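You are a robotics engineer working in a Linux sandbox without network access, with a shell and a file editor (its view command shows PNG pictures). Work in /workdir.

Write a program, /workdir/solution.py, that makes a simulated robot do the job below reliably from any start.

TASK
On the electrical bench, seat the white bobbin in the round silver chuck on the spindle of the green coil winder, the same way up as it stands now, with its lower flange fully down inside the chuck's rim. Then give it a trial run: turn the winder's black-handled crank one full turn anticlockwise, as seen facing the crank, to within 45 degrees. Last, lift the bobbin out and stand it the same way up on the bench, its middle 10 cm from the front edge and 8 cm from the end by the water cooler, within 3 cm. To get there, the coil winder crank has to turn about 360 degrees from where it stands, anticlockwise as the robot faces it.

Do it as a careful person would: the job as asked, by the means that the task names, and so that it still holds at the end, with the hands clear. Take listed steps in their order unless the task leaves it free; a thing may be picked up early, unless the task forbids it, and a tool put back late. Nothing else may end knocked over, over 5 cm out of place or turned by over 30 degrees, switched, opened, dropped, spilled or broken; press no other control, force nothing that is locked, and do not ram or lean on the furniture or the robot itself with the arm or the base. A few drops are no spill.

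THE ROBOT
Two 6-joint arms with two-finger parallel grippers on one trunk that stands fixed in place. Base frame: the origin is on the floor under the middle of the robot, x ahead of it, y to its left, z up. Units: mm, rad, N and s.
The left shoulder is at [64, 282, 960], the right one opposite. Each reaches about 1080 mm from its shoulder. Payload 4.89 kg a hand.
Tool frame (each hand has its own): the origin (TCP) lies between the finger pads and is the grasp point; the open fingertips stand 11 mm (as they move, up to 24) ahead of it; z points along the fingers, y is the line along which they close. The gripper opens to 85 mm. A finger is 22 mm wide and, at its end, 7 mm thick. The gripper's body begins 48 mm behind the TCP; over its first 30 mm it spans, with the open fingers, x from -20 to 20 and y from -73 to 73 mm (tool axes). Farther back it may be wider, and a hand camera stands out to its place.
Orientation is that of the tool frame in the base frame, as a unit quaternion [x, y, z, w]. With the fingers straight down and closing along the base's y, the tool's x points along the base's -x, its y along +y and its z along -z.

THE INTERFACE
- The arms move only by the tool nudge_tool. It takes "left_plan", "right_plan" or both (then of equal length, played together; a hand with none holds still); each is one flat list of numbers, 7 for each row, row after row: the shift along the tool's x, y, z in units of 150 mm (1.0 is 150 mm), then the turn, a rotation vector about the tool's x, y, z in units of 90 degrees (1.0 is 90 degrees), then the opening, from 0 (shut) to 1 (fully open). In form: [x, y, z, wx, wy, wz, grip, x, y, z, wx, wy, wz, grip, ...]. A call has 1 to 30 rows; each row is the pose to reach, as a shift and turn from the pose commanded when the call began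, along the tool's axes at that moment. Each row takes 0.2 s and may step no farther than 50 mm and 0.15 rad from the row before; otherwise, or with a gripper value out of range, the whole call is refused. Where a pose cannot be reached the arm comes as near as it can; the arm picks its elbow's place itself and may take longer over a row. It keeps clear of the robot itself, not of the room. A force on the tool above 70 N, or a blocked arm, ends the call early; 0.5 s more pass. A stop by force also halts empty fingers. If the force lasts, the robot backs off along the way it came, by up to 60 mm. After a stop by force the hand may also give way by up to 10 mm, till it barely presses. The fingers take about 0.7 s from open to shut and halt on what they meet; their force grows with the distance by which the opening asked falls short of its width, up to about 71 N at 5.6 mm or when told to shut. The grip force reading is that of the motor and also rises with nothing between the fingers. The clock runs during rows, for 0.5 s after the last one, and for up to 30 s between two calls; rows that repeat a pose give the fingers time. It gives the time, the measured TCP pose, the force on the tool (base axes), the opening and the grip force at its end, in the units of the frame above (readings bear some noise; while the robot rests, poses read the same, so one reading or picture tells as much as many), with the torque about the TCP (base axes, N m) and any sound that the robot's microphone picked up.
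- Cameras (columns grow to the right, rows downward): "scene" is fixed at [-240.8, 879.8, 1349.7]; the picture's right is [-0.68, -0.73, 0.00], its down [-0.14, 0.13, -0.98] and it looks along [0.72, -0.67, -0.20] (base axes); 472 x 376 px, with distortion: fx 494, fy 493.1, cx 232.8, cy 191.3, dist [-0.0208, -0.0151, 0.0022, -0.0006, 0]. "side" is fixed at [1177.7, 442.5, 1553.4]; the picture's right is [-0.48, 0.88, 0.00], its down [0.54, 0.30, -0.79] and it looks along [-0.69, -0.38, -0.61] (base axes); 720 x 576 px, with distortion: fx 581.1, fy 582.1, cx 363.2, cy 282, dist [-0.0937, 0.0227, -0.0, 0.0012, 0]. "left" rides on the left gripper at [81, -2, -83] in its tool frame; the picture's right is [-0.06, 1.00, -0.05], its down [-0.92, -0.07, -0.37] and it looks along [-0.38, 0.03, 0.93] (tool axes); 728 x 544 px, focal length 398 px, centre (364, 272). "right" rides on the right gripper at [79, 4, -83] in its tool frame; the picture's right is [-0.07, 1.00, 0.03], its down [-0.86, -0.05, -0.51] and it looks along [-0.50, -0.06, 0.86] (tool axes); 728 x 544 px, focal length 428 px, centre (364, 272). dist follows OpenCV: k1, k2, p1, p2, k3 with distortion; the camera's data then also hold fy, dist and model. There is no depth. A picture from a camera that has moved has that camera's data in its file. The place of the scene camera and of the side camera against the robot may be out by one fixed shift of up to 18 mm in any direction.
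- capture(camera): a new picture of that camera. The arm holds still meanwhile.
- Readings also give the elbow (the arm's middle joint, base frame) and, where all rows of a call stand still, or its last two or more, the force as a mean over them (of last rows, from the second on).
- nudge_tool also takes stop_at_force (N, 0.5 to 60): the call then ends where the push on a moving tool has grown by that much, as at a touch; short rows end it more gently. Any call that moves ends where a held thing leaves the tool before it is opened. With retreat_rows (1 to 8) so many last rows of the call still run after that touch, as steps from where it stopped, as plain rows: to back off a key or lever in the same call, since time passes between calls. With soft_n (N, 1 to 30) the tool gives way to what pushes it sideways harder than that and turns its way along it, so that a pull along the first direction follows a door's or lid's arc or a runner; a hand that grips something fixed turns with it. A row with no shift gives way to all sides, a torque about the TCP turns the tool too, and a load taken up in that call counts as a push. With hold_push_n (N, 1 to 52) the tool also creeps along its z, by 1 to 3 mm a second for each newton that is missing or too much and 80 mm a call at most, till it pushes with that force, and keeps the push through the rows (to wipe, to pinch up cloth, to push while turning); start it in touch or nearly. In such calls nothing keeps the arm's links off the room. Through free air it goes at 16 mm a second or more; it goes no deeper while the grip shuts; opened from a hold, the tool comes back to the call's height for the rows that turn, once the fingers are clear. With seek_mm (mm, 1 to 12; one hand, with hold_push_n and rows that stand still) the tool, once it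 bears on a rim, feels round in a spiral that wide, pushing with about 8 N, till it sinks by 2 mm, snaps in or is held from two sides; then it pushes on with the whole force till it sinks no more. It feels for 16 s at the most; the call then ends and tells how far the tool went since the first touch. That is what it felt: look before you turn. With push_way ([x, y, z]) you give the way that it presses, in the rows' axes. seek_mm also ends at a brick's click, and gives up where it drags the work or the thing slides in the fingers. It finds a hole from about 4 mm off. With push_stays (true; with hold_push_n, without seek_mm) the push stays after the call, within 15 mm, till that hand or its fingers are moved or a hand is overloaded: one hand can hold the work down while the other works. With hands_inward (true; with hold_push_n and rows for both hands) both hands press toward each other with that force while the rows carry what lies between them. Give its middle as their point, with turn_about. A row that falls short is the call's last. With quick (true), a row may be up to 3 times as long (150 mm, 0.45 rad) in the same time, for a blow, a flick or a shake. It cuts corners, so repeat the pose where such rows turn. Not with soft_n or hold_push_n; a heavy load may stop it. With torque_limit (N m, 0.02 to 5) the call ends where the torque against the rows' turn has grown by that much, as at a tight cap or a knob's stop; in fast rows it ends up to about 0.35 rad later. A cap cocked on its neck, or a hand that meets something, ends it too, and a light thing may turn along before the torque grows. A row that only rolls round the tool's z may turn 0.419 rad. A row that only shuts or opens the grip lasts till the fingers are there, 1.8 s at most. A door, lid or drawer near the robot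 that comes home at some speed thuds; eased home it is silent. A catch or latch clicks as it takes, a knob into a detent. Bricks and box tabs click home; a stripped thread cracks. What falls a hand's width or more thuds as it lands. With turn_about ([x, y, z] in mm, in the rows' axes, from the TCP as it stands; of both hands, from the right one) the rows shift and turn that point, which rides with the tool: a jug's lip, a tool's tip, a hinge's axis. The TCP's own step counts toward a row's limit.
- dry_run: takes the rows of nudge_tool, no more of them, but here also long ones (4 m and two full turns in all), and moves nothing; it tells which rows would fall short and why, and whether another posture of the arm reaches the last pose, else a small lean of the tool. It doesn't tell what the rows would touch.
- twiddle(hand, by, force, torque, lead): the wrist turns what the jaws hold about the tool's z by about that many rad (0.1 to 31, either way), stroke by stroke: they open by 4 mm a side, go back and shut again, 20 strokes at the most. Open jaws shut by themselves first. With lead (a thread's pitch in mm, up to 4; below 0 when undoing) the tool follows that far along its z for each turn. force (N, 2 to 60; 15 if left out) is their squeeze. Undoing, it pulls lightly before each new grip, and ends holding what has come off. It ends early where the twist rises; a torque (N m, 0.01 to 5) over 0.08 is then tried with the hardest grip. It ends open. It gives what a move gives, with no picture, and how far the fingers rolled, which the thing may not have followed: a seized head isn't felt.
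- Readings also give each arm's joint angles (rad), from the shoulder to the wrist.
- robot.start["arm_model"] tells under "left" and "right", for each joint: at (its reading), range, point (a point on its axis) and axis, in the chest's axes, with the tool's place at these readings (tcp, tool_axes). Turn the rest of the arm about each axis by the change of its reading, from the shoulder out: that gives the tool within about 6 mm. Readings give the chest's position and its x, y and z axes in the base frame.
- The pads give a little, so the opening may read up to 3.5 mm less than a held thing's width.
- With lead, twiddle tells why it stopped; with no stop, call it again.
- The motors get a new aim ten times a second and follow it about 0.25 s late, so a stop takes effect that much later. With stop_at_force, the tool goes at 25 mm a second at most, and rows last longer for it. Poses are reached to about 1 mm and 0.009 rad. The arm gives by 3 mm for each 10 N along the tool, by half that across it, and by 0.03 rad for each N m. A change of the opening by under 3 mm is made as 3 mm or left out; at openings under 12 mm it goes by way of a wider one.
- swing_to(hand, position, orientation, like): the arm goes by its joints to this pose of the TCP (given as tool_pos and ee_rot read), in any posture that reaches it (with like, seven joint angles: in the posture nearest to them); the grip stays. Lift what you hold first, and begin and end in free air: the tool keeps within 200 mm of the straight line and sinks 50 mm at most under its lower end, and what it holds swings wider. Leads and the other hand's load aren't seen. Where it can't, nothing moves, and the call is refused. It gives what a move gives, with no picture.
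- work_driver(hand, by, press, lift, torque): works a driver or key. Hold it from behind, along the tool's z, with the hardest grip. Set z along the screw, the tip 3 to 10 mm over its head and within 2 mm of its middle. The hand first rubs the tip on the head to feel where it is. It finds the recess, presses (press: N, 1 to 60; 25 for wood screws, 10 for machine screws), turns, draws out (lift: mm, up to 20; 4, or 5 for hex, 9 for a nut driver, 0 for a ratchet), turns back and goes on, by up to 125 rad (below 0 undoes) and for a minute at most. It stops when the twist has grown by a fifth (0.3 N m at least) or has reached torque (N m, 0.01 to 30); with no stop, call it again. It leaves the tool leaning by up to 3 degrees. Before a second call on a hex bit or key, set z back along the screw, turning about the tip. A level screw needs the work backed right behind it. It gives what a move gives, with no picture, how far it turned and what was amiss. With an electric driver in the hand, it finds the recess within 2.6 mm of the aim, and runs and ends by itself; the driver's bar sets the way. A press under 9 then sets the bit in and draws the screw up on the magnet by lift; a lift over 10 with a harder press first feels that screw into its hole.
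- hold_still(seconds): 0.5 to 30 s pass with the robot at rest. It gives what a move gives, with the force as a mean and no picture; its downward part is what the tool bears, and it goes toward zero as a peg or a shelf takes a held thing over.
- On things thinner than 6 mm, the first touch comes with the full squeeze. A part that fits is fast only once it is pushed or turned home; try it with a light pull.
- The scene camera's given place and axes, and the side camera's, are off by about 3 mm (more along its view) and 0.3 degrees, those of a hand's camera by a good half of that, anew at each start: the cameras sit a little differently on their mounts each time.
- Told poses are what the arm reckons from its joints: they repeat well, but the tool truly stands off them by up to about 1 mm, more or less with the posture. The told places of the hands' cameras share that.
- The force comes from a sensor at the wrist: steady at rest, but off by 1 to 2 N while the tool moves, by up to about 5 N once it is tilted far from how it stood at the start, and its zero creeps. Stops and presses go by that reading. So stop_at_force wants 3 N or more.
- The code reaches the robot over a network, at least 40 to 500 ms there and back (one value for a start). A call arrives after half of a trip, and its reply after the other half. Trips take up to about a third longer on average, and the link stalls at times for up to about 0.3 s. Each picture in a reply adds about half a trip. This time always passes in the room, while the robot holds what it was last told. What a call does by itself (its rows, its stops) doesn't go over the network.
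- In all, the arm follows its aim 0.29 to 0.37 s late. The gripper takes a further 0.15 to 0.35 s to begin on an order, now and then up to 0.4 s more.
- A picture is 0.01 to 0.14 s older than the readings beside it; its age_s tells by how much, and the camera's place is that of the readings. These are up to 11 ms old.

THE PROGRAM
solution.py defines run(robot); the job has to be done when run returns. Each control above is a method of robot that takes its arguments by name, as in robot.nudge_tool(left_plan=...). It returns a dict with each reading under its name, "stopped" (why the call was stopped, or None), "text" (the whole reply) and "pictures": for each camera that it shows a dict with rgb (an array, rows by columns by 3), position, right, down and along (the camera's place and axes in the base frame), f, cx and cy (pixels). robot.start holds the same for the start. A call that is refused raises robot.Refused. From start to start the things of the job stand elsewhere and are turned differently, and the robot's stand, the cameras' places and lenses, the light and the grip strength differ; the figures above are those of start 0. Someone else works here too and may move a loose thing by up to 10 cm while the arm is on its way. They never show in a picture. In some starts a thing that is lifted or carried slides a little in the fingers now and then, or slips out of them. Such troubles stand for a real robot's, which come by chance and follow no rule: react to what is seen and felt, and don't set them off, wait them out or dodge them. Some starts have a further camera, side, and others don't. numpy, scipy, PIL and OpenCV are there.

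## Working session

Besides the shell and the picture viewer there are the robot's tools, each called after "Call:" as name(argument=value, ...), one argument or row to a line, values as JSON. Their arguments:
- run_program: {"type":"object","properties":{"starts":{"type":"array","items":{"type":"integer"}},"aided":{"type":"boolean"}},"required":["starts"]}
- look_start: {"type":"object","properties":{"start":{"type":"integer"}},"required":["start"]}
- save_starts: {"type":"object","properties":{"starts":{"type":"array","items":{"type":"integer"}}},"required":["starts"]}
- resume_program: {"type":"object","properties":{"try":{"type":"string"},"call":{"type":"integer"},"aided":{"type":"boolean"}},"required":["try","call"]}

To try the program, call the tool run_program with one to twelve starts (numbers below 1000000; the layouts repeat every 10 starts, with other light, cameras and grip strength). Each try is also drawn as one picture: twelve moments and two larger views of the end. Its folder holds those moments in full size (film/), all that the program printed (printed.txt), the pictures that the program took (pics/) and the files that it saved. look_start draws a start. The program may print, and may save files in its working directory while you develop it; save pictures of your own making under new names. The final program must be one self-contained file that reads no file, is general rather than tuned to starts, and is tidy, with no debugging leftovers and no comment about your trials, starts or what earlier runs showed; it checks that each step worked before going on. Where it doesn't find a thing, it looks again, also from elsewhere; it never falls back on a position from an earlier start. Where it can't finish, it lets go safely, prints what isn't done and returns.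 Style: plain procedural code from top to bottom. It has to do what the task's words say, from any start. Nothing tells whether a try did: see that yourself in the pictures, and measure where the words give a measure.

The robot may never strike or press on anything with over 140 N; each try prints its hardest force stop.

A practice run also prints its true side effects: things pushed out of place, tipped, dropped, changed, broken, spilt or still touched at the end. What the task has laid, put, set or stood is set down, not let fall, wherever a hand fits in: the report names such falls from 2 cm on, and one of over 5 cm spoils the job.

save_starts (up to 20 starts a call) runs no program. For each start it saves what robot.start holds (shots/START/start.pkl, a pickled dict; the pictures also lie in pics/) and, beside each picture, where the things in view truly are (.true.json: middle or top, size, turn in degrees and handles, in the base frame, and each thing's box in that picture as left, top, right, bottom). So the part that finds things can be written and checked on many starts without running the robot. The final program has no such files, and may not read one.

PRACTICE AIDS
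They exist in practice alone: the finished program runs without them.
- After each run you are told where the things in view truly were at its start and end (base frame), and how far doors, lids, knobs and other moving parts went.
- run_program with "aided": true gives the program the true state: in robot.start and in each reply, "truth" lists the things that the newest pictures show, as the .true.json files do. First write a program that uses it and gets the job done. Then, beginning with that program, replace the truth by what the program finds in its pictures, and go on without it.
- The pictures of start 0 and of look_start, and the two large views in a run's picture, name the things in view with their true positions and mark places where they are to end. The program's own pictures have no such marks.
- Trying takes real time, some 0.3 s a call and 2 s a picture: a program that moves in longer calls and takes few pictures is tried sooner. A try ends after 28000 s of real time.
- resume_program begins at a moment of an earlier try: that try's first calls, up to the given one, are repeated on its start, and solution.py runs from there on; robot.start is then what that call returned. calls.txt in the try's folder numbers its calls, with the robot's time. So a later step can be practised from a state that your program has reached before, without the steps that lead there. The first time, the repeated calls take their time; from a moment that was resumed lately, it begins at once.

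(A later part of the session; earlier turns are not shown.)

Call:
run_program(
  starts=[160,161,163,165,169],
  aided=true,
)

```text
start 160: the program ran to its end; ended at 309 s after 143 calls; force stops 0; side effects: none; picture: runs/021_start160/film.png
truly, at the start (base frame, mm): coil bobbin middle [783.0, 302.0, 929.0], turned -149.0 degrees; coil winder chuck top [814.0, 151.0, 958.0], turned -86.0 degrees; coil winder crank middle [720.0, 16.0, 1028.0], turned to -0.0 degrees (shut 0.0, open 360.0); coil winder zero button middle [801.0, 22.0, 1058.0], slid to -0.0 (shut 0.0, open 4.0)
truly, at the end (base frame, mm): coil bobbin middle [659.0, -101.0, 929.0], turned -102.0 degrees; coil winder chuck top [814.0, 151.0, 958.0], turned -86.0 degrees; coil winder crank middle [721.0, 14.0, 967.0], turned to 182.7 degrees (shut 0.0, open 360.0)
truly, parts that move: coil winder crank turns from 0 (shut) to 360 (open) degrees: -0 at the start, -0 to 182.7 on the way, 182.7 at the end; coil winder zero button slides from 0 (shut) to 4 (open) mm: -0 at the start, -0 to -0 on the way, -0 at the end; coil winder spindle turns from 0 (shut) to 360 (open) degrees: -0 at the start, -0.1 to 730.9 on the way, 730.9 at the end; coil winder supply spool turns from 0 (shut) to 360 (open) degrees: 0 at the start, 0 to 363.9 on the way, 363.9 at the end; fuse tester test button slides from 0 (shut) to 4 (open) mm: -0 at the start, -0 to -0 on the way, -0 at the end; electrical bench pliers drawer slides from 0 (shut) to 348 (open) mm: 0 at the start, 0 to 0 on the way, 0 at the end; electrical bench bobbins drawer slides from 0 (shut) to 348 (open) mm: 0 at the start, 0 to 0 on the way, 0 at the end
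survey 1 (True, True); survey 2 (True, True); survey 3 (True, True); survey 4 (True, True); survey 5 (True, True); survey 6 (True, True); the coil winder, its crank or the bench's corner was not found
gave up at 25; go on at 24
gave up at 123; go on at 125
gave up at 184;

start 161: the program ran to its end; ended at 310 s after 141 calls; force stops 0; side effects: none; picture: runs/021_start161/film.png
truly, at the start (base frame, mm): coil bobbin middle [723.0, 106.0, 830.0], turned 111.0 degrees; coil winder chuck top [762.0, -44.0, 855.0], turned -142.0 degrees; coil winder crank middle [616.0, -42.0, 917.0], turned to -0.0 degrees (shut 0.0, open 360.0); coil winder zero button middle [661.0, -99.0, 943.0], slid to -0.0 (shut 0.0, open 4.0); cartridge fuse middle [879.0, 193.0, 843.0], turned -142.0 degrees; coil winder spindle middle [762.0, -44.0, 852.0], turned to -0.0 degrees (shut 0.0, open 360.0); cartridge fuse middle [919.0, 224.0, 843.0], turned -142.0 degrees
truly, at the end (base frame, mm): coil bobbin middle [762.0, -43.0, 875.0], turned -179.0 degrees; coil winder chuck top [762.0, -44.0, 855.0], turned -142.0 degrees; coil winder crank middle [636.0, -27.0, 878.0], turned to 116.2 degrees (shut 0.0, open 360.0)
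truly, parts that move: coil winder crank turns from 0 (shut) to 360 (open) degrees: -0 at the start, -0 to 116.2 on the way, 116.2 at the end; coil winder zero button slides from 0 (shut) to 4 (open) mm: -0 at the start, -0 to -0 on the way, -0 at the end; coil winder spindle turns from 0 (shut) to 360 (open) degrees: -0 at the start, -0 to 464.9 on the way, 464.8 at the end; coil winder supply spool turns from 0 (shut) to 360 (open) degrees: 0 at the start, 0 to 177.3 on the way, 177.3 at the end; fuse tester test button slides from 0 (shut) to 4 (open) mm: -0 at the start, -0 to -0 on the way, -0 at the end; electrical bench pliers drawer slides from 0 (shut) to 309 (open) mm: 48.2 at the start, 48.2 to 48.2 on the way, 48.2 at the end
survey 1 (True, True); survey 2 (True, True); survey 3 (True, True); survey 4 (True, True); survey 5 (True, True); survey 6 (True, False); the coil winder, its crank or the bench's corner was not found
gave up at 27; go on at 32
gave up at 122; Not done: turn the crank; stand the bobbin on the bench; see that the crank has stayed at one turn. Reason: the crank stands 94 degrees off one turn

start 163: the program ran to its end; ended at 296 s after 131 calls; force stops 0; side effects: none; picture: runs/021_start163/film.png
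truly, at the start (base frame, mm): coil bobbin middle [746.0, 114.0, 806.0], turned 136.0 degrees; coil winder chuck top [950.0, 101.0, 832.0], turned -84.0 degrees; coil winder crank middle [873.0, -19.0, 893.0], turned to -0.0 degrees (shut 0.0, open 360.0); coil winder zero button middle [943.0, -12.0, 918.0], slid to -0.0 (shut 0.0, open 4.0); cartridge fuse middle [815.0, 323.0, 821.0], turned -84.0 degrees
truly, at the end (base frame, mm): coil bobbin middle [950.0, 102.0, 851.0], turned -108.0 degrees; coil winder chuck top [950.0, 101.0, 832.0], turned -84.0 degrees; coil winder crank middle [870.0, 5.0, 853.0], turned to 118.9 degrees (shut 0.0, open 360.0)
truly, parts that move: coil winder crank turns from 0 (shut) to 360 (open) degrees: -0 at the start, -0 to 118.9 on the way, 118.9 at the end; coil winder zero button slides from 0 (shut) to 4 (open) mm: -0 at the start, -0 to -0 on the way, -0 at the end; coil winder spindle turns from 0 (shut) to 360 (open) degrees: -0 at the start, -0.1 to 475.6 on the way, 475.6 at the end; coil winder supply spool turns from 0 (shut) to 360 (open) degrees: 0 at the start, 0 to 169.4 on the way, 169.4 at the end; fuse tester test button slides from 0 (shut) to 4 (open) mm: -0 at the start, -0 to -0 on the way, -0 at the end; electrical bench pliers drawer slides from 0 (shut) to 303 (open) mm: 48.1 at the start, 48.1 to 48.1 on the way, 48.1 at the end; electrical bench bobbins drawer slides from 0 (shut) to 303 (open) mm: 0 at the start, 0 to 0 on the way, 0 at the end
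survey 1 (True, True); survey 2 (True, True); survey 3 (True, True); survey 4 (True, True); survey 5 (True, True); survey 6 (True, True); the coil winder, its crank or the bench's corner was not found
gave up at 24; go on at 23
gave up at 120; Not done: turn the crank; stand the bobbin on the bench; see that the crank has stayed at one turn. Reason: the crank stands 114 degrees off one turn

start 165: the program ran to its end; ended at 279 s after 133 calls; force stops 0; side effects: none; picture: runs/021_start165/film.png
truly, at the start (base frame, mm): coil bobbin middle [663.0, 109.0, 914.0], turned 94.0 degrees; coil winder chuck top [818.0, -51.0, 943.0], turned -95.0 degrees; coil winder crank middle [707.0, -168.0, 1011.0], turned to -0.0 degrees (shut 0.0, open 360.0); coil winder zero button middle [786.0, -174.0, 1040.0], slid to -0.0 (shut 0.0, open 4.0); coil winder spindle middle [818.0, -51.0, 940.0], turned to -0.0 degrees (shut 0.0, open 360.0)
truly, at the end (base frame, mm): coil bobbin middle [817.0, -51.0, 964.0], turned -161.0 degrees; coil winder chuck top [818.0, -51.0, 943.0], turned -95.0 degrees; coil winder crank middle [709.0, -143.0, 964.0], turned to 125.5 degrees (shut 0.0, open 360.0)
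truly, parts that move: coil winder crank turns from 0 (shut) to 360 (open) degrees: -0 at the start, -0 to 125.5 on the way, 125.5 at the end; coil winder zero button slides from 0 (shut) to 4 (open) mm: -0 at the start, -0 to -0 on the way, -0 at the end; coil winder spindle turns from 0 (shut) to 360 (open) degrees: -0 at the start, -0 to 502 on the way, 502 at the end; coil winder supply spool turns from 0 (shut) to 360 (open) degrees: 0 at the start, 0 to 224.3 on the way, 224.3 at the end; fuse tester test button slides from 0 (shut) to 4 (open) mm: -0 at the start, -0 to -0 on the way, -0 at the end; electrical bench pliers drawer slides from 0 (shut) to 341 (open) mm: 0 at the start, 0 to 0 on the way, 0 at the end; electrical bench bobbins drawer slides from 0 (shut) to 341 (open) mm: 0 at the start, 0 to 0 on the way, 0 at the end
survey 1 (True, True); survey 2 (True, True); survey 3 (True, True); survey 4 (True, True); survey 5 (True, True); survey 6 (True, True); the coil winder, its crank or the bench's corner was not found
gave up at 30; go on at 31
gave up at 122; Not done: turn the crank; stand the bobbin on the bench; see that the crank has stayed at one turn. Reason: the crank stands 127 degrees off one turn

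start 169: the program ran to its end; ended at 282 s after 136 calls; force stops 0; side effects: none; picture: runs/021_start169/film.png
truly, at the start (base frame, mm): coil bobbin middle [605.0, -104.0, 906.0], turned -122.0 degrees; coil winder chuck top [840.0, -71.0, 934.0], turned -96.0 degrees; coil winder crank middle [729.0, -183.0, 1001.0], turned to -0.0 degrees (shut 0.0, open 360.0); coil winder zero button middle [806.0, -191.0, 1030.0], slid to -0.0 (shut 0.0, open 4.0)
truly, at the end (base frame, mm): coil bobbin middle [838.0, -70.0, 955.0], turned -124.0 degrees; coil winder chuck top [840.0, -71.0, 934.0], turned -96.0 degrees; coil winder crank middle [729.0, -183.0, 942.0], turned to 179.7 degrees (shut 0.0, open 360.0)
truly, parts that move: coil winder crank turns from 0 (shut) to 360 (open) degrees: -0 at the start, -0.5 to 179.7 on the way, 179.7 at the end; coil winder zero button slides from 0 (shut) to 4 (open) mm: -0 at the start, -0 to -0 on the way, -0 at the end; coil winder spindle turns from 0 (shut) to 360 (open) degrees: -0 at the start, -1.9 to 718.7 on the way, 718.7 at the end; coil winder supply spool turns from 0 (shut) to 360 (open) degrees: 0 at the start, 0 to 351.8 on the way, 351.8 at the end; fuse tester test button slides from 0 (shut) to 4 (open) mm: -0 at the start, -0 to -0 on the way, -0 at the end; electrical bench pliers drawer slides from 0 (shut) to 336 (open) mm: 0 at the start, 0 to 0 on the way, 0 at the end
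survey 1 (True, True); survey 2 (True, True); survey 3 (True, True); survey 4 (True, True); survey 5 (True, True); survey 6 (True, True); the coil winder, its crank or the bench's corner was not found
gave up at 28; go on at 27
gave up at 117; go on at 121
gave up at 180; Not done: turn the crank; stand the bobbin on the bench; see that the crank has stayed at one turn. Reason: the crank stands 352 degrees off one turn
```

```bash
cd /workdir/dev && wc -l p*.py && cat build.sh && cat f1.py && cat p1_head.py p2_arm.py
```

```text
   92 p1_head.py
  283 p2_arm.py
  255 p3_vis.py
  103 p4_bob.py
  361 p5_task.py
   27 p9_dev.py
 1121 total
cd /workdir/dev
cat p1_head.py p2_arm.py p3_vis.py p4_bob.py p5_task.py p9_dev.py $1 > ../solution.py
python -m py_compile ../solution.py && wc -l ../solution.py

# faults: survey retries, stale bobbin places, strokes given up early
COUNT = {}
def nth(k):
    COUNT[k] = COUNT.get(k, 0) + 1; return COUNT[k]
_sw = spot_winder
def spot_winder(p):
    w = _sw(p); k = nth('w'); print('survey', k, w is not None and (spot_crank(p, w) is not None, spot_corner(p, w) is not None), end='; ')
    if w is not None and 'W' not in COUNT: COUNT['W'] = 1
    return None
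_survey = survey
def survey(robot):
    global spot_winder
    try: _survey(robot)
    except RuntimeError as e: print(e)
    spot_winder = _sw
    _survey(robot)
    w = state['winder']; b = to_winder(w, state['bobbin']['foot'])
    way = unit(np.array([-110, 150, 0]) - b)
    if np.linalg.norm(np.array([-110, 150, 0]) - b) < 70: way = np.array([0, -1., 0])
    state['bobbin'] = dict(state['bobbin'], foot=ground_under(to_base(w, b + 95 * way)))
_pc = push_crank
def push_crank(robot, hand, lean, stroke):
    k = nth('p'); a = np.degrees(state['winder']['crank'])
    if k % 2 == 1 and k < 11:
        _pc(robot, hand, lean, (state['winder']['crank'] + np.radians(30), *stroke[1:])); print('gave up at %.0f' % np.degrees(state['winder']['crank']), end='; '); return False
    print('go on at %.0f' % a)
    return _pc(robot, hand, lean, stroke)
"""Seat the bobbin in the winder's chuck, crank one turn, and stand the bobbin by the bench's corner.

Lengths are in mm and angles in rad. The winder's own frame has its origin on the bench under the
crank's pivot; its axes point to the back of the bench, to the left, and up.
"""
import itertools

import cv2
import numpy as np
from scipy import ndimage, optimize, spatial
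from scipy.spatial.transform import Rotation

HANDS = ("left", "right")
UP = np.array([0.0, 0.0, 1.0])
FULL_OPENING = 85.0
FROM_FRONT, FROM_END = 100.0, 80.0

# The winder's shape at scale 1. Its place, heading and scale are measured in the pictures.
CHUCK = np.array([74.5, 128.0, 51.0])
RIM_HEIGHT, RIM_RADIUS = 6.5, 37.7
PIVOT_HEIGHT, CRANK_RADIUS = 91.0, 58.5
HANDLE_ROOT, HANDLE_GRIP, HANDLE_TIP, HANDLE_RADIUS = -14.0, -58.0, -80.0, 11.4
PLATE = np.array([[-41.0, -84.0, 0.0], [193.0, 235.0, 6.0]])
HOUSING = np.array([[4.0, -56.0, 0.0], [147.0, 56.0, 143.0]])
PANEL = np.array([[21.0, -46.0, 143.0], [131.0, 46.0, 143.0]])
STEP = np.array([[29.0, 55.0, 0.0], [118.0, 196.0, 44.0]])
SPOOL = np.array([[138.0, 137.0, 0.0], [188.0, 187.0, 88.0]])
EYELET = np.array([[115.0, 94.0, 0.0], [125.0, 104.0, 82.0]])
BUTTON = np.array([[43.0, -10.0, 143.0], [64.0, 10.0, 161.0]])
HUB = np.array([[-14.0, -30.0, 60.0], [4.0, 30.0, 122.0]])
CRANK_SWEEP = np.array([[-80.0, -70.0, 21.0], [0.0, 70.0, 161.0]])
BENCH_THICKNESS, CLUTTER_HEIGHT = 35.0, 75.0
BOBBIN_RADIUS, BOBBIN_HEIGHT = 29.0, 43.0
FLANGE_SHARE, HOLE_SHARE, CORE_SHARE = 0.052, 0.171, 0.42

# Generous bounds of the furniture round the winder: bench, drawers, wall, pillar and water cooler.
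FURNITURE = np.array([[[-195, -195, -900], [520, 2700, 0]], [[-320, 60, -900], [0, 2700, -45]],
                      [[470, -3000, -900], [900, 3000, 2000]], [[190, -950, -900], [900, -410, 2000]]], float)

# The crank's grip does not spin, so the hand rolls with it and takes a new hold between strokes. They
# are cut so that a pad's face pushes the handle along its way. Each is given as: its end, the angle at
# which the hand is upright (degrees from the top), and how far the fingers keep back (mm).
STROKES = ((90, 37, 0.0), (150, 143, 3.0), (210, 180, 9.0), (270, 217, 0.0), (360, 323, 0.0))
GRIP_DEPTH, FINGER_ROOM, GRIP_FORCE = 4.0, 18.0, 10.0
CLEARANCE, HOVER = 22.0, 14.0
LONGEST_LEAD = 26.0
LEVEL = np.radians(2.5)
ATTEMPTS = 7

# Weights of red, green and blue that tell a thing from its ground.
PALE, DARK, GREEN = (0.9, -0.3, 0.3), (1.5, -2.0, 0.25), (-0.8, 1.5, -0.7)

state = {}


# ---------------------------------------------------------------- geometry

def unit(v):
    v = np.asarray(v, float)
    return v / np.maximum(np.linalg.norm(v, axis=-1, keepdims=True), 1e-9)


def turn(vector):
    return Rotation.from_rotvec(vector).as_matrix()


def turn_between(a, b):
    axis = np.cross(a, b)
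    return turn(unit(axis) * np.arctan2(np.linalg.norm(axis), a @ b))


def tilt_of(bobbin):
    return np.arccos(min(bobbin["axis"][2], 1.0))


def fingers_down(heading, lean=0.0):
    """Tool axes with the fingers down, leaning ahead along the heading, and the camera behind."""
    return turn(UP * heading) @ turn([0.0, -lean, 0.0]) @ np.diag([-1.0, 1.0, -1.0])


def to_base(winder, points):
    return winder["origin"] + winder["scale"] * np.asarray(points, float) @ turn(UP * winder["heading"]).T


def to_winder(winder, points):
    return (np.asarray(points, float) - winder["origin"]) @ turn(UP * winder["heading"]) / winder["scale"]


def on_handle(along, angle):
    """A point of the handle's axis in the winder's frame; the angle runs anticlockwise from the top."""
    return np.array([along, CRANK_RADIUS * np.sin(angle), PIVOT_HEIGHT + CRANK_RADIUS * np.cos(angle)])


# ---------------------------------------------------------------- reach and clearance

def tool_pose(hand):
    return np.array(state[hand + "_tool_pos"], float), Rotation.from_quat(state[hand + "_ee_rot"]).as_matrix()


def measure_arm(start, hand):
    """The lengths of the arm's links, and how its camera sits on the tool."""
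    model = start["arm_model"][hand]
    point, across = np.array(model["point"]), np.array(model["axis"][1])
    links = np.diff(point[[1, 3, 4]], axis=0)
    upper, fore = np.linalg.norm(links - np.outer(links @ across, across), axis=1)
    wrist_to_tcp = np.array(model["tcp"]) - point[5]
    position, axes = tool_pose(hand)
    camera = start["pictures"][hand]
    return {"base": point[0] + start["chest position"], "offset": (point[5] - point[0]) @ across,
            "upper": upper, "fore": fore,
            "wrist": abs(wrist_to_tcp @ model["axis"][5]), "tool": abs(wrist_to_tcp @ model["axis"][6]),
            "eye": axes.T @ (camera["position"] - position),
            "gaze": axes.T @ unit(camera["along"] - 0.18 * np.asarray(camera["down"]))}


def arm_balls(hand, pose):
    """Balls (x, y, z, radius) round the arm's links at this tool pose, and the reach that is left."""
    arm, (position, axes) = state["arms"][hand], pose
    centre = position - arm["tool"] * axes[:, 2]
    out = centre - arm["base"]
    heading = np.arctan2(out[1], out[0]) - np.arcsin(np.clip(arm["offset"] / np.hypot(*out[:2]), -1, 1))
    across = np.array([-np.sin(heading), np.cos(heading), 0.0])
    ahead = unit(np.cross(axes[:, 2], across))
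    wrist = centre - arm["wrist"] * ahead
    forearm_end = wrist - arm["offset"] * across
    span = forearm_end - arm["base"]
    length = np.linalg.norm(span)
    along = (length ** 2 + arm["upper"] ** 2 - arm["fore"] ** 2) / (2 * length)
    rise = np.sqrt(max(arm["upper"] ** 2 - along ** 2, 0.0))
    elbow = arm["base"] + along * unit(span) + rise * np.cross(unit(span), across)
    spare = min(arm["upper"] + arm["fore"] - length, length - 250, np.hypot(*out[:2]) - 220,
                500 * (0.95 - abs(axes[:, 2] @ across)), 500 * (0.85 - axes[:, 0] @ ahead))
    centres = np.vstack([centre, wrist, np.linspace(forearm_end, elbow, 6)])
    return np.column_stack([centres, np.full(len(centres), 68.0)]), spare


def hand_balls(hand, pose, opening):
    """Balls (x, y, z, radius) round the gripper; the last one is the camera."""
    half = opening / 2
    tip = np.sqrt(57.2 ** 2 - (half - 4.9) ** 2) - 32
    finger = [(7, half + 3.5, tip - back, 4.5) for back in (4, 12, 20, 28, 35)]
    finger += [(0, half + 3.5, tip - 4, 4.5), (3, half + 8, tip - 22, 8), (8, half + 10, tip - 43, 11),
               (6, half + 22, tip - 51, 9), (5, half / 2 + 42, -64, 10), (5, 60, -80, 11),
               (10, half / 2 + 10, -58, 11), (0, 20, -88, 28)]
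    balls = [(a * x, b * y, z, r) for x, y, z, r in finger for a in (-1, 1) for b in (-1, 1)]
    balls += [(-44, y, z, 14) for y in (-8, 8) for z in (-93, -110, -128)]
    balls += [(0, 0, -115, 42), (0, 0, -150, 45), (0, 0, -195, 48)]
    balls = np.array(balls + [(*(state["arms"][hand]["eye"] + [6, 0, -13]), 31)], float)
    return np.column_stack([pose[0] + balls[:, :3] @ pose[1].T, balls[:, 3]])


def room_gap(balls, with_crank=True):
    """How far these balls stay from the winder and the furniture."""
    winder = state["winder"]
    boxes = [PLATE + [[0, 0, 0], [0, 0, 5]], HOUSING, STEP, SPOOL, EYELET, BUTTON, HUB, *FURNITURE]
    if with_crank:
        boxes.append([on_handle(HANDLE_TIP, winder["crank"]) - [0, 12, 12], on_handle(0, winder["crank"]) + 12])
    boxes = np.array(boxes)
    local = to_winder(winder, balls[:, :3])[:, None]
    outside = np.maximum(np.maximum(boxes[:, 0] - local, local - boxes[:, 1]), 0)
    return (np.linalg.norm(outside, axis=2).min(axis=1) * winder["scale"] - balls[:, 3]).min()


def clutter_gap(balls):
    """How far these balls stay from whatever else was seen standing on the bench."""
    winder = state["winder"]
    beside = state["clutter"].query(balls[:, :2])[0]
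    above = np.maximum(balls[:, 2] - winder["origin"][2] - CLUTTER_HEIGHT * winder["scale"], 0)
    return (np.hypot(beside, above) - balls[:, 3]).min()


def margins(hand, pose, opening, with_crank=True):
    """The reach that is left at this pose, and the arm's gaps to the fixed things and to the clutter."""
    links, spare = arm_balls(hand, pose)
    balls = np.vstack([links, hand_balls(hand, pose, opening)])
    return spare, room_gap(balls, with_crank), clutter_gap(balls)


def pose_cost(hand, poses, opening, with_crank=True):
    """Near 0 for roomy poses within easy reach; infinite if one is blocked or out of reach."""
    cost = 0.0
    for pose in poses:
        spare, gap, beside = margins(hand, pose, opening, with_crank)
        if spare < 8 or gap < 2:
            return np.inf
        cost = max(cost, 25 / spare + 12 / min(gap, 25) + max(15 - beside, 0) / 5)
    return cost


def roomiest(hand, paths, opening, enough):
    """The first of these paths that leaves enough room, or else the least tight, and the room that it lacks."""
    lacks = []
    for path in paths:
        gaps = np.array([margins(hand, pose, opening) for pose in steps_along(path[0], path[1:], 20.0)]) * [4, 1, 1]
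        lack = np.maximum(enough - gaps.min(axis=1), 0)
        lacks.append(lack.max() + lack.mean())
    lacks = lacks + np.linspace(0, 3, len(paths))
    return paths[np.argmin(lacks)], lacks.min()


# ---------------------------------------------------------------- moving

def steps_along(start, path, stride=40.0, twist=0.12):
    steps = []
    position, axes = start
    for goal, goal_axes in path:
        spin = Rotation.from_matrix(axes.T @ goal_axes).as_rotvec()
        count = int(max(np.linalg.norm(goal - position) / stride, np.linalg.norm(spin) / twist)) + 1
        steps += [(position + (goal - position) * k / count, axes @ turn(spin * k / count))
                  for k in range(1, count + 1)]
        position, axes = goal, goal_axes
    return steps


def move(robot, hand, path, stride=40.0, aim=None, **limits):
    """Moves the tool through these poses in straight lines. Returns why it stopped early, or None.

    An arm under load stands off the pose that it was last sent to; that pose is then given as aim.
    """
    steps = steps_along(aim or tool_pose(hand), path, stride)
    for first in range(0, len(steps), 26):
        position, axes = aim or tool_pose(hand)
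        chunk = steps[first:first + 26]
        rows = [[*(axes.T @ (p - position) / 150), *(Rotation.from_matrix(axes.T @ a).as_rotvec() / (np.pi / 2)),
                 state["opening"][hand] / FULL_OPENING] for p, a in chunk + chunk[-1:] * 2]
        state.update(robot.nudge_tool(**{hand + "_plan": np.ravel(rows).tolist()}, **limits))
        if state["stopped"]:
            return state["stopped"]
        aim = chunk[-1]
    return None


def set_opening(robot, hand, opening):
    state["opening"][hand] = float(np.clip(opening, 0, FULL_OPENING))
    state.update(robot.nudge_tool(**{hand + "_plan": ([0.0] * 6 + [state["opening"][hand] / FULL_OPENING]) * 5}))


def travel(robot, hand, goal):
    """Takes the empty hand to a pose through free air, over the winder if the straight way is tight."""
    path = ends = [tool_pose(hand), goal]
    if "winder" in state:
        arches = [[(p + UP * (level - p[2]), axes) for p, axes in ends if p[2] < level]
                  for level in state["winder"]["origin"][2] + np.array([0, 170, 230, 290, 360])]
        path, _ = roomiest(hand, [[ends[0], *arch, goal] for arch in arches], state["opening"][hand], 27)
    stopped = move(robot, hand, path[1:])
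    if stopped or np.linalg.norm(tool_pose(hand)[0] - goal[0]) > 15:
        raise RuntimeError(f"the {hand} hand did not get where it was sent ({stopped or 'out of reach'})")


def rest_pose(hand):
    side = 1 if hand == "left" else -1
    height = max(state["winder"]["origin"][2] + 380, 1200)
    return np.array([320.0, side * 400.0, height]), fingers_down(0.0)


def take_turn(robot, hand):
    """Makes room for this hand by sending the other one to rest."""
    other = HANDS[1 - HANDS.index(hand)]
    if np.linalg.norm(tool_pose(other)[0] - rest_pose(other)[0]) > 20:
        travel(robot, other, rest_pose(other))


def gazing_pose(hand, eye, target):
    """The tool pose that puts the camera at the eye and shows the target clear of the fingers."""
    arm, way = state["arms"][hand], unit(target - eye)
    axes = fingers_down(np.arctan2(way[1], way[0]))
    axes = turn_between(axes @ arm["gaze"], way) @ axes
    return eye - axes @ arm["eye"], axes


def backed_off(pose, distance, aside=0.0):
    position, axes = pose
    return position + distance * unit(UP - axes[:, 2]) + aside * axes[:, 1], axes


def round_bobbin():
    """The opening with which the fingers pass the bobbin."""
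    return min(2 * state["radius"] + FINGER_ROOM, FULL_OPENING)


def viewing_poses(grip):
    return [backed_off(grip, 85, 35), backed_off(grip, 85, -32)]


def grip_pose(foot, axes, axis=UP):
    """The tool on the upper flange of the bobbin as it stands on this foot."""
    return foot + axis * (state["height"] - GRIP_DEPTH), turn_between(UP, axis) @ axes


def skimming(start, end):
    """The bobbin's foot from one place to another, always just high enough to clear what lies under it."""
    winder, feet = state["winder"], np.linspace(start, end, 60)
    rim = CHUCK + [[-RIM_RADIUS, -RIM_RADIUS, 0], [RIM_RADIUS, RIM_RADIUS, RIM_HEIGHT]]
    boxes, berths = np.array([PLATE, STEP, rim, HOUSING, SPOOL, EYELET]), np.array([18, 18, 25, 8, 8, 8])
    local = to_winder(winder, feet)[:, None, :2]
    outside = np.linalg.norm(local - np.clip(local, boxes[:, 0, :2], boxes[:, 1, :2]), axis=2) * winder["scale"]
    ground = np.where(outside < state["radius"] + berths, boxes[:, 1, 2], 0).max(axis=1)
    ground = np.maximum(ground, CLUTTER_HEIGHT * (state["clutter"].query(feet[:, :2])[0] < state["radius"] + 8))
    feet[:, 2] = winder["origin"][2] + ground * winder["scale"] + CLEARANCE
    steps = np.flatnonzero(np.diff(ground))
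    return feet[np.unique([0, *steps, *(steps + 1), len(feet) - 1])]


def carry_path(plan, target, pose_of):
    """A low and short path on which the bobbin gets to just over the target, and the room that it lacks."""
    winder, source, (hand, here, there) = state["winder"], state["bobbin"]["foot"], plan
    routes = [[source, target]]
    for lane in (-80, -100, -115, -130):
        first, second = to_base(winder, [[min(lane, x), y, 0] for x, y, _ in to_winder(winder, [source, target])])
        routes += [[source, first, target], [source, second, target], [source, first, second, target]]
    spin, paths = Rotation.from_matrix(here.T @ there).as_rotvec(), []
    for route in routes:
        feet = np.vstack(list(map(skimming, route, route[1:])))
        strides = np.linalg.norm(np.diff(feet[:, :2], axis=0, prepend=feet[:1, :2]), axis=1) + 0.01
        paths.append((strides @ (feet[:, 2] - winder["origin"][2]) ** 2,
                      [pose_of(foot, here @ turn(spin * part)) for foot, part in zip(feet, strides.cumsum() / strides.sum())]))
    paths.sort(key=lambda entry: entry[0])
    return roomiest(hand, [path for height, path in paths if height < 2.5 * paths[0][0]], 2 * state["radius"], 12)


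def plan_carry(target):
    """The hand, and its axes at either end, for carrying the bobbin upright to a place."""
    headings = state["winder"]["heading"] + np.radians(np.arange(-120, 121, 12))
    best, best_cost = None, np.inf
    for hand, lean in itertools.product(HANDS, np.radians([14, 22, 6, 30, 38])):
        costs = []
        for foot in (state["bobbin"]["foot"], target):
            grips = [grip_pose(foot, fingers_down(heading, lean)) for heading in headings]
            out = foot - state["arms"][hand]["base"]
            costs.append([pose_cost(hand, [grip, backed_off(grip, 30), *viewing_poses(grip)], round_bobbin())
                          for grip in grips] + 0.2 * (headings - np.arctan2(out[1], out[0])) ** 2)
        total = np.add.outer(*costs) + 0.2 * np.abs(np.subtract.outer(headings, headings)) + 3 * lean ** 2
        if total.min() < best_cost:
            plan = hand, *(fingers_down(headings[k], lean) for k in np.unravel_index(np.argmin(total), total.shape))
            cost = total.min() + carry_path(plan, target, grip_pose)[1] / 8
            if cost < best_cost:
                best, best_cost = plan, cost
    if best is None:
        raise RuntimeError("no hand can reach both the bobbin and the place where it has to go")
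    return best


def crank_pose(angle, roll, lean, back=0.0):
    """The tool on the handle at this crank angle, rolled about the crank's axis and drawn back."""
    winder = state["winder"]
    shaft = turn(UP * winder["heading"]) @ [-1.0, 0.0, 0.0]
    axes = turn(shaft * roll) @ fingers_down(winder["heading"], lean)
    return to_base(winder, on_handle(HANDLE_GRIP, angle)) - back * axes[:, 2], axes


def stroke_from(angle):
    """For the stroke that begins at this crank angle: where it ends, where the hand is upright in it,
    and how far back from the handle's middle the fingers stay."""
    lap = 360 * np.floor((np.degrees(angle) + 12) / 360)
    end, upright, back = next(stroke for stroke in STROKES if lap + stroke[0] > np.degrees(angle) + 12)
    return np.radians(lap + end), np.radians(lap + upright), back


def plan_crank():
    """The hand and its lean for a whole turn of the crank; the hand already at work is preferred."""
    at_work = min(HANDS, key=lambda name: tool_pose(name)[0][2])
    options = []
    for hand in HANDS:
        for lean in np.radians([24, 30, 36, 42]):
            poses, first = [], 0
            for end, upright, back in STROKES:
                poses += [crank_pose(np.radians(angle), np.radians(angle - upright), lean, back)
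                          for angle in np.linspace(first, end, 3)]
                first = end
            options.append((pose_cost(hand, poses, 34.0, with_crank=False) + 0.4 * (hand != at_work), hand, lean))
    cost, hand, lean = min(options)
    if not np.isfinite(cost):
        raise RuntimeError("no hand can follow the crank all the way round")
    return hand, lean
```

```bash
cd /workdir/dev && cat p3_vis.py
```

```text
# ---------------------------------------------------------------- pictures

def prepare(camera, fingers=np.zeros((0, 4))):
    return {"rgb": cv2.GaussianBlur(np.asarray(camera["rgb"], np.float32), (0, 0), 0.7),
            "eye": np.asarray(camera["position"], float),
            "axes": np.array([camera["right"], camera["down"], camera["along"]], float),
            "f": camera["f"], "centre": np.array([camera["cx"], camera["cy"]]) - 0.5, "fingers": fingers}


def look(robot, hand):
    fingers = hand_balls(hand, tool_pose(hand), state[hand + "_gripper_width"])[:-4]
    return prepare(robot.capture(camera=hand)["pictures"][hand], fingers)


def project(picture, points):
    local = (points - picture["eye"]) @ picture["axes"].T
    return picture["centre"] + picture["f"] * local[..., :2] / np.maximum(local[..., 2:], 1.0)


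def sight_lines(picture, pixels):
    flat = (np.asarray(pixels, float) - picture["centre"]) / picture["f"]
    return unit(flat @ picture["axes"][:2] + picture["axes"][2])


def on_level(picture, lines, height):
    """Where these lines of sight come down to a height."""
    return picture["eye"] + lines * (height - picture["eye"][2]) / np.minimum(lines[..., 2:], -1e-3)


def colours(picture, pixels):
    where = [pixels[..., 1], pixels[..., 0]]
    return np.stack([ndimage.map_coordinates(picture["rgb"][..., k], where, order=1, mode="nearest")
                     for k in range(3)], axis=-1)


def in_view(picture, points, winder=None, boxes=(HOUSING, STEP, SPOOL)):
    """Which points are in the picture, hidden neither by the fingers nor by these parts of the winder."""
    pixels = project(picture, points)
    seen = np.all((pixels > 4) & (pixels < np.array(picture["rgb"].shape[1::-1]) - 5), axis=1)
    balls = picture["fingers"][:, :3] - picture["eye"]
    passing = (balls ** 2).sum(axis=1) - (unit(points - picture["eye"]) @ balls.T) ** 2
    seen &= np.all(passing > (picture["fingers"][:, 3] + 1.5) ** 2, axis=1)
    if winder is not None:
        local = to_winder(winder, points)
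        way = to_winder(winder, picture["eye"]) - local + 1e-6
        for box in boxes:
            low, high = (box[0] + 1 - local) / way, (box[1] - 1 - local) / way
            seen &= np.maximum(np.minimum(low, high).max(axis=1), 0) > np.maximum(low, high).min(axis=1)
    return seen


def find_edges(picture, outline, reach):
    """Looks across an outline for the strongest fall in colour.

    An outline is (points, tangents, outward directions, colour weights, usable). Returns which points
    were tried, the pixels found, the outward normals in the picture, and whether each edge is distinct.
    """
    points, tangents, outward, weights, usable = outline
    tried = np.flatnonzero(usable)
    points = points[tried]
    pixels = project(picture, points)
    along = unit(project(picture, points + tangents[tried]) - pixels)
    normals = along[:, ::-1] * [1, -1]
    normals *= np.sign(((project(picture, points + outward[tried]) - pixels) * normals).sum(axis=1))[:, None]
    shifts = np.arange(-reach - 1.5, reach + 1.6, 0.5)
    line = pixels[:, None] + shifts[:, None] * normals[:, None]
    profile = sum(colours(picture, line + k * along[:, None]) for k in (-1.2, 0, 1.2)) / 3
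    profile = (profile * np.broadcast_to(weights, (len(usable), 3))[tried, None]).sum(axis=2)
    fall = profile[:, :-4] - profile[:, 4:]
    peaks = (fall[:, 1:-1] >= fall[:, :-2]) & (fall[:, 1:-1] > fall[:, 2:])
    best = np.argmax(peaks * fall[:, 1:-1] * (1 - 0.4 * (shifts[3:-3] / reach) ** 2), axis=1) + 1
    rows = np.arange(len(tried))
    before, top, after = fall[rows, best - 1], fall[rows, best], fall[rows, best + 1]
    shift = shifts[best + 2] + 0.25 * np.clip((after - before) / np.maximum(2 * top - before - after, 1e-3), -1, 1)
    return tried, pixels + shift[:, None] * normals, normals, peaks[rows, best - 1] & (top > 5)


def contrast(pictures, outline_of, values, step):
    """How evenly the colour falls across a shape's outline, from a step inside it to a step outside."""
    falls = [np.zeros(5)]
    for picture in pictures:
        points, _, outward, weights, usable = outline_of(values, picture)
        inside, outside = (colours(picture, project(picture, points + way * step * outward)) for way in (-1, 1))
        falls.append(np.tanh(((inside - outside) * weights).sum(axis=1) / 20)[usable])
    return np.concatenate(falls).mean()


def fit_outline(pictures, outline_of, guess, spread, reaches, tolerance=1.5):
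    """Fits a shape's values to its edges in the pictures; spread says how far each may be from the guess.

    Returns the values and the share of the outline that lies on edges.
    """
    values = guess = np.array(guess, float)
    spread, share = np.array(spread, float), 0.0
    for reach in reaches:
        edges = [find_edges(picture, outline_of(values, picture), reach) for picture in pictures]
        if sum(distinct.sum() for *_, distinct in edges) < 12:
            return values, 0.0

        def misses(trial, edges=edges):
            return np.concatenate([((project(picture, outline_of(trial, picture)[0][tried]) - pixels) * normals)
                                   .sum(axis=1)[distinct]
                                   for picture, (tried, pixels, normals, distinct) in zip(pictures, edges)])

        miss = misses(values)
        slopes = np.column_stack([(misses(values + 1e-5 * step) - miss) / 1e-5 for step in np.diag(spread)])
        slopes[np.abs(slopes).max(axis=1) > 2000] = 0
        change = np.zeros(len(values))
        for width in np.geomspace(reach, max(reach / 6, 0.5), 8):
            weighted = slopes.T / (1 + ((miss + slopes @ change) / width) ** 2) ** 2
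            change = np.linalg.solve(weighted @ slopes + 2 * np.eye(len(values)),
                                     2 * (guess - values) / spread - weighted @ miss)
        values = values + change * spread
        share = (np.abs(miss + slopes @ change) < tolerance).sum() / sum(len(tried) for tried, *_ in edges)
    return values, share


def ring(count, axes=np.eye(3)):
    """Outward directions and tangents round a circle that lies across the third of these axes."""
    angles = np.arange(count) * 2 * np.pi / count
    outward = np.outer(np.cos(angles), axes[:, 0]) + np.outer(np.sin(angles), axes[:, 1])
    return outward, np.cross(axes[:, 2], outward)


def grid(low, high, counts):
    return np.stack(np.meshgrid(*map(np.linspace, low, high, counts), indexing="ij"), axis=-1).reshape(-1, 3)


def join_outlines(parts):
    parts = [(*np.broadcast_arrays(*part[:4]), part[4]) for part in parts]
    return tuple(np.concatenate(column) for column in zip(*parts))


# ---------------------------------------------------------------- finding the winder

def pale_spots(picture, count=12):
    """The pixels of pale patches on a green ground, as the winder's panel, its chuck and the bobbin are."""
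    red, green, blue = np.moveaxis(np.log(picture["rgb"][::2, ::2] + 40), 2, 0)
    ground = cv2.GaussianBlur(np.clip((green - 0.65 * red - 0.35 * blue - 0.03) / 0.1, 0, 1), (0, 0), 22)
    strength, red = np.zeros_like(red), ndimage.grey_closing(red, 5)
    for size in (5, 7, 10, 14, 20, 28):
        smooth = cv2.GaussianBlur(red, (0, 0), size / 2)
        around = [ndimage.shift(smooth, 2 * size * way[:2], order=0, mode="nearest") for way in ring(10)[0]]
        strength = np.maximum(strength, (smooth - np.sort(around, axis=0)[-5:].mean(axis=0)) * ground)
    peaks = np.argwhere((strength == ndimage.maximum_filter(strength, 13)) & (strength > 0.02))
    return 2.0 * peaks[np.argsort(-strength[tuple(peaks.T)])[:count], ::-1]


def winder_likeness(pictures, winder):
    """How well the colours of the winder's main parts, put in this place, agree with the pictures."""
    surround = grid(PLATE[0] - [18, 18, 0], PLATE[1] + [18, 18, -6], (8, 10, 1))
    parts = [(grid(PANEL[0] + [8, 8, 0], PANEL[1] - [8, 8, 0], (10, 2, 1)), (215, 215, 215)),
             (CHUCK + UP * RIM_HEIGHT + 25 * ring(12)[0], (185, 188, 195)),
             (grid(PLATE[0] + [14, 25, 6], PLATE[1] - [14, 25, 0], (7, 9, 1)), (95, 97, 95)),
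             (surround[np.any((surround < PLATE[0]) | (surround > PLATE[1]), axis=1)], (95, 150, 122)),
             (grid(SPOOL[0] + [12, 12, 88], SPOOL[1] - [12, 12, 0], (2, 2, 1)), (70, 70, 75))]
    points = to_base(winder, np.vstack([part for part, _ in parts]))
    wanted = np.log(np.vstack([np.tile(colour, (len(part), 1)) for part, colour in parts]))
    scores = []
    for picture in pictures:
        seen = in_view(picture, points, winder)
        if seen.sum() < 40:
            return 0.0
        pair = [wanted[seen], np.log(colours(picture, project(picture, points[seen])) + 5)]
        pair = [tone - 0.7 * tone.mean(axis=1, keepdims=True) for tone in pair]
        expected, found = (unit((tone - tone.mean(axis=0)).ravel()) for tone in pair)
        scores.append(expected @ found)
    return min(scores)


def as_winder(values):
    return {"origin": values[:3], "heading": values[3], "scale": values[4]}


def rim_outline(centre, radius, picture, winder):
    outward, tangents = ring(60)
    points = centre + radius * outward
    return points, tangents, outward, PALE, in_view(picture, points, winder, (HOUSING, SPOOL))


def box_side(picture, winder, box, across, side, weights):
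    """The outline of one side of a flat box, which is given in the winder's frame."""
    axes, sign = turn(UP * winder["heading"]), 2 * side - 1
    line = np.linspace(box[0], box[1], 22)[2:-2]
    line[:, across] = box[side, across]
    line[:, 2] = box[int(sign * (to_winder(winder, picture["eye"])[across] - box[side, across]) < 0), 2]
    points = to_base(winder, line)
    return points, axes[:, 1 - across], sign * axes[:, across], weights, in_view(picture, points, winder)


def winder_outline(values, picture):
    """The edges of the winder's base plate, its white panel and the chuck's rim."""
    winder = as_winder(values)
    rim = rim_outline(to_base(winder, CHUCK + UP * RIM_HEIGHT), RIM_RADIUS * winder["scale"], picture, winder)
    return join_outlines([rim] + [box_side(picture, winder, box, across, side, weights)
                                  for box, weights in ((PLATE, DARK), (PANEL, PALE))
                                  for across in (0, 1) for side in (0, 1)])


def spot_winder(pictures):
    """The winder's place, heading and scale from two pictures taken well apart, or None."""
    def unlikeness(values):
        return -winder_likeness(pictures, as_winder(values)) + abs(values[4] - np.clip(values[4], 0.8, 1.1))

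    eyes = np.array([picture["eye"] for picture in pictures])
    guesses = []
    for lines in itertools.product(*(sight_lines(picture, pale_spots(picture)) for picture in pictures)):
        depths = np.linalg.lstsq(np.transpose(lines) * [1, -1], eyes[1] - eyes[0], rcond=None)[0]
        ends = eyes + np.array(lines) * depths[:, None]
        if 100 < depths.min() and depths.max() < 1300 and np.linalg.norm(ends[0] - ends[1]) < 35:
            guesses += [np.array([*(ends.mean(axis=0) - 0.95 * turn(UP * heading) @ part), heading, 0.95])
                        for heading in np.radians(np.arange(-100, 101, 10))
                        for part in (PANEL.mean(axis=0), CHUCK + UP * RIM_HEIGHT)]
    spread = np.array([15, 15, 15, 0.1, 0.05])
    guesses = [optimize.minimize(unlikeness, guess, method="Nelder-Mead", options={
        "initial_simplex": np.vstack([guess, guess + np.diag(spread)]), "maxfev": 150}).x
        for guess in sorted(guesses, key=unlikeness)[:6]]
    for guess in sorted(guesses, key=unlikeness):
        values, share = fit_outline(pictures, winder_outline, guess, spread, (10, 7, 5, 3, 3))
        note('winder', values, share, -unlikeness(values))
        if share > 0.5 and unlikeness(values) < -0.6:
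            return as_winder(values)
    return None


def handle_outline(winder, angle, picture):
    """The two long sides of the crank's black handle."""
    axis = turn(UP * winder["heading"])[:, 0]
    line = to_base(winder, [on_handle(along, angle) for along in np.linspace(HANDLE_TIP + 9, HANDLE_ROOT - 9, 20)])
    side = HANDLE_RADIUS * winder["scale"] * unit(np.cross(axis, line[0] - picture["eye"]))
    return join_outlines([(line + outward, axis, unit(outward), DARK, in_view(picture, line + outward, winder))
                          for outward in (side, -side)])


def spot_crank(pictures, winder):
    """The crank's angle from the top, anticlockwise, or None."""
    def outline(values, picture):
        return handle_outline(winder, values[0], picture)

    guess = max(np.radians(np.arange(-180, 180, 3))[:, None], key=lambda values: contrast(pictures, outline, values, 5))
    values, share = fit_outline(pictures, outline, guess, [0.1], (14, 8, 5), tolerance=3.5)
    note('crank', np.degrees(guess[0]), np.degrees(values), share)
    return values[0] if share > 0.5 else None


def spot_chuck(pictures):
    """The middle of the chuck's floor, measured on its rim, or None."""
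    winder = state["winder"]
    guess = [*to_base(winder, CHUCK + UP * RIM_HEIGHT), RIM_RADIUS * winder["scale"]]
    values, share = fit_outline(pictures, lambda v, picture: rim_outline(v[:3], v[3], picture, winder),
                                guess, [5, 5, 4, 0.3], (14, 8, 5, 3, 2))
    note('chuck', values, values - guess, share)
    return values[:3] - UP * RIM_HEIGHT * winder["scale"] if share > 0.65 else None
```

```bash
cd /workdir/dev && cat p4_bob.py
```

```text
# ---------------------------------------------------------------- finding the bench's corner and the clutter

def spot_corner(pictures, winder):
    """The corner of the bench's front edge and its right end, by the cooler, in the winder's frame, or None."""
    def outline(corner, picture):
        top = np.array([[*corner, -BENCH_THICKNESS], [*(corner + 300), 0.0]])
        return join_outlines([box_side(picture, winder, top, across, 0, GREEN) for across in (0, 1)])

    corner = PLATE[0, :2] - 50
    for way in np.tile(np.eye(2), (2, 1)):
        corner = max((corner + way * (PLATE[0, :2] - margin - corner) for margin in range(20, 400, 5)),
                     key=lambda trial: contrast(pictures, outline, trial, 7))
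    corner, share = fit_outline(pictures, outline, corner, [20, 20], (6, 4), tolerance=3.5)
    note('corner', corner, share)
    return corner if share > 0.5 else None


def spot_clutter(pictures, winder, corner):
    """The places beside the winder where no picture shows the bench's bare green top."""
    local = grid([*(corner + 25), 0], [*(corner + [520, 900]), 0], (62, 110, 1))
    points = to_base(winder, local)
    on_plate = np.all((local[:, :2] > PLATE[0, :2] - 20) & (local[:, :2] < PLATE[1, :2] + 20), axis=1)
    seen, bare = np.zeros((2, len(points)), bool)
    for picture in pictures:
        shown = in_view(picture, points, winder, np.array([HOUSING, STEP, SPOOL, CRANK_SWEEP]) + [[-12], [12]])
        green = np.log(colours(picture, project(picture, points)) + 20) @ GREEN
        seen |= shown
        bare |= shown & (green > np.median(green[shown & ~on_plate]) * 0.55 + np.percentile(green[on_plate], 15) * 0.45)
    covered = ndimage.binary_opening((seen & ~bare & ~on_plate).reshape(62, 110), np.ones((3, 3)))
    return points[covered.ravel(), :2]


# ---------------------------------------------------------------- finding the bobbin

def as_bobbin(values):
    return {"foot": values[:3], "axis": turn([*values[3:5], 0.0]) @ UP, "radius": values[5], "height": values[6]}


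def bobbin_outline(bobbin, picture, in_chuck):
    """The hole in the bobbin's top, and its flanges' edges where they stand out against their ground."""
    foot, axis, radius, height = (bobbin[key] for key in ("foot", "axis", "radius", "height"))
    outward, tangents = ring(48, turn_between(UP, axis))
    eye, thickness = picture["eye"] - foot, FLANGE_SHARE * height
    near = outward @ eye > radius
    beside_core = np.abs(outward @ unit(np.cross(axis, eye))) > CORE_SHARE + 0.08
    hole = foot + (height - thickness / 4) * axis + HOLE_SHARE * radius * outward[::4]
    parts = [(hole, tangents[::4], -outward[::4], PALE, np.ones(len(hole), bool))]
    for level, other, free in ((height, thickness, beside_core | ~near),
                               (thickness, height, np.where(near, not in_chuck, beside_core))):
        points = radius * outward + np.outer(level - thickness * near, axis)
        lines = points - eye
        for face in (other, other - thickness):
            passing = points + lines * ((face - points @ axis) / (lines @ axis))[:, None]
            free = free & (np.linalg.norm(passing - face * axis, axis=1) > radius + 2)
        parts.append((foot + points, tangents, outward, PALE, free))
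    *outline, free = join_outlines(parts)
    return *outline, free & in_view(picture, outline[0], state["winder"])


def fit_bobbin(pictures, guess, spread, reaches=(22, 13, 8, 5, 3, 2.5)):
    """Measures the bobbin near a guess; spread is for its place, level, tilt, radius and height.

    Returns it with the share of its outline that was seen.
    """
    tilt = Rotation.from_matrix(turn_between(UP, guess["axis"])).as_rotvec()[:2]
    in_chuck = np.all(np.abs(to_winder(state["winder"], guess["foot"]) - CHUCK) < [16, 16, 9])
    values, share = fit_outline(pictures, lambda trial, picture: bobbin_outline(as_bobbin(trial), picture, in_chuck),
                                [*guess["foot"], *tilt, state["radius"], state["height"]],
                                np.repeat(spread, [2, 1, 2, 1, 1]), reaches, tolerance=1.8)
    return as_bobbin(values), share


def ground_under(points):
    """The points of the bench, the winder's plate or step, or the chuck's floor under these points."""
    local = to_winder(state["winder"], points) * [1, 1, 0]
    for box in (PLATE, STEP):
        local[..., 2] = np.where(np.all((local > box[0]) & (local < box[1]) | (UP > 0), axis=-1), box[1, 2], local[..., 2])
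    local[..., 2] = np.where(np.linalg.norm((local - CHUCK)[..., :2], axis=-1) < RIM_RADIUS, CHUCK[2], local[..., 2])
    return to_base(state["winder"], local)


def spot_bobbin(picture):
    """Searches a picture for the bobbin, standing anywhere on or round the winder. Returns it, or None."""
    winder, radius, height = state["winder"], state["radius"], state["height"]
    feet = ground_under(to_base(winder, grid([*state["corner"], 0], [*(state["corner"] + [520, 900]), 0], (105, 180, 1))))
    feet = feet[in_view(picture, feet + UP * height, winder)]
    toward = unit((picture["eye"] - feet) * [1, 1, 0])[:, None]
    angles = np.radians([75, 105, 135, 165, 195, 225, 255, 285, -80, -50, -17, 17, 50, 80])[:, None]
    outward = np.cos(angles) * toward + np.sin(angles) * np.cross(UP, toward)
    centres = feet[:, None] + np.outer([height] * 8 + [0.0] * 6, UP)
    inside, outside = (np.log(colours(picture, project(picture, centres + (radius + step) * outward)) @ PALE + 80)
                       for step in (-7, 7))
    even = np.minimum(inside, np.sort(inside, axis=1)[:, 2:3] + 0.1)
    feet = feet[np.argsort(np.tanh((outside - even) / 0.2).mean(axis=1))]
    guesses = [to_base(winder, CHUCK)]
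    while len(feet) and len(guesses) < 5:
        guesses.append(feet[0])
        feet = feet[np.linalg.norm(feet - feet[0], axis=1) > 20]
    fits = [fit_bobbin([picture], {"foot": foot, "axis": UP}, (10, 3, 0.08, 0.7, 1), (12, 8, 5, 4, 3)) for foot in guesses]
    bobbin, share = max(fits, key=lambda fit: fit[1])
    note('bobbin', bobbin, [round(f[1], 2) for f in fits])
    return bobbin if share > 0.7 else None
```

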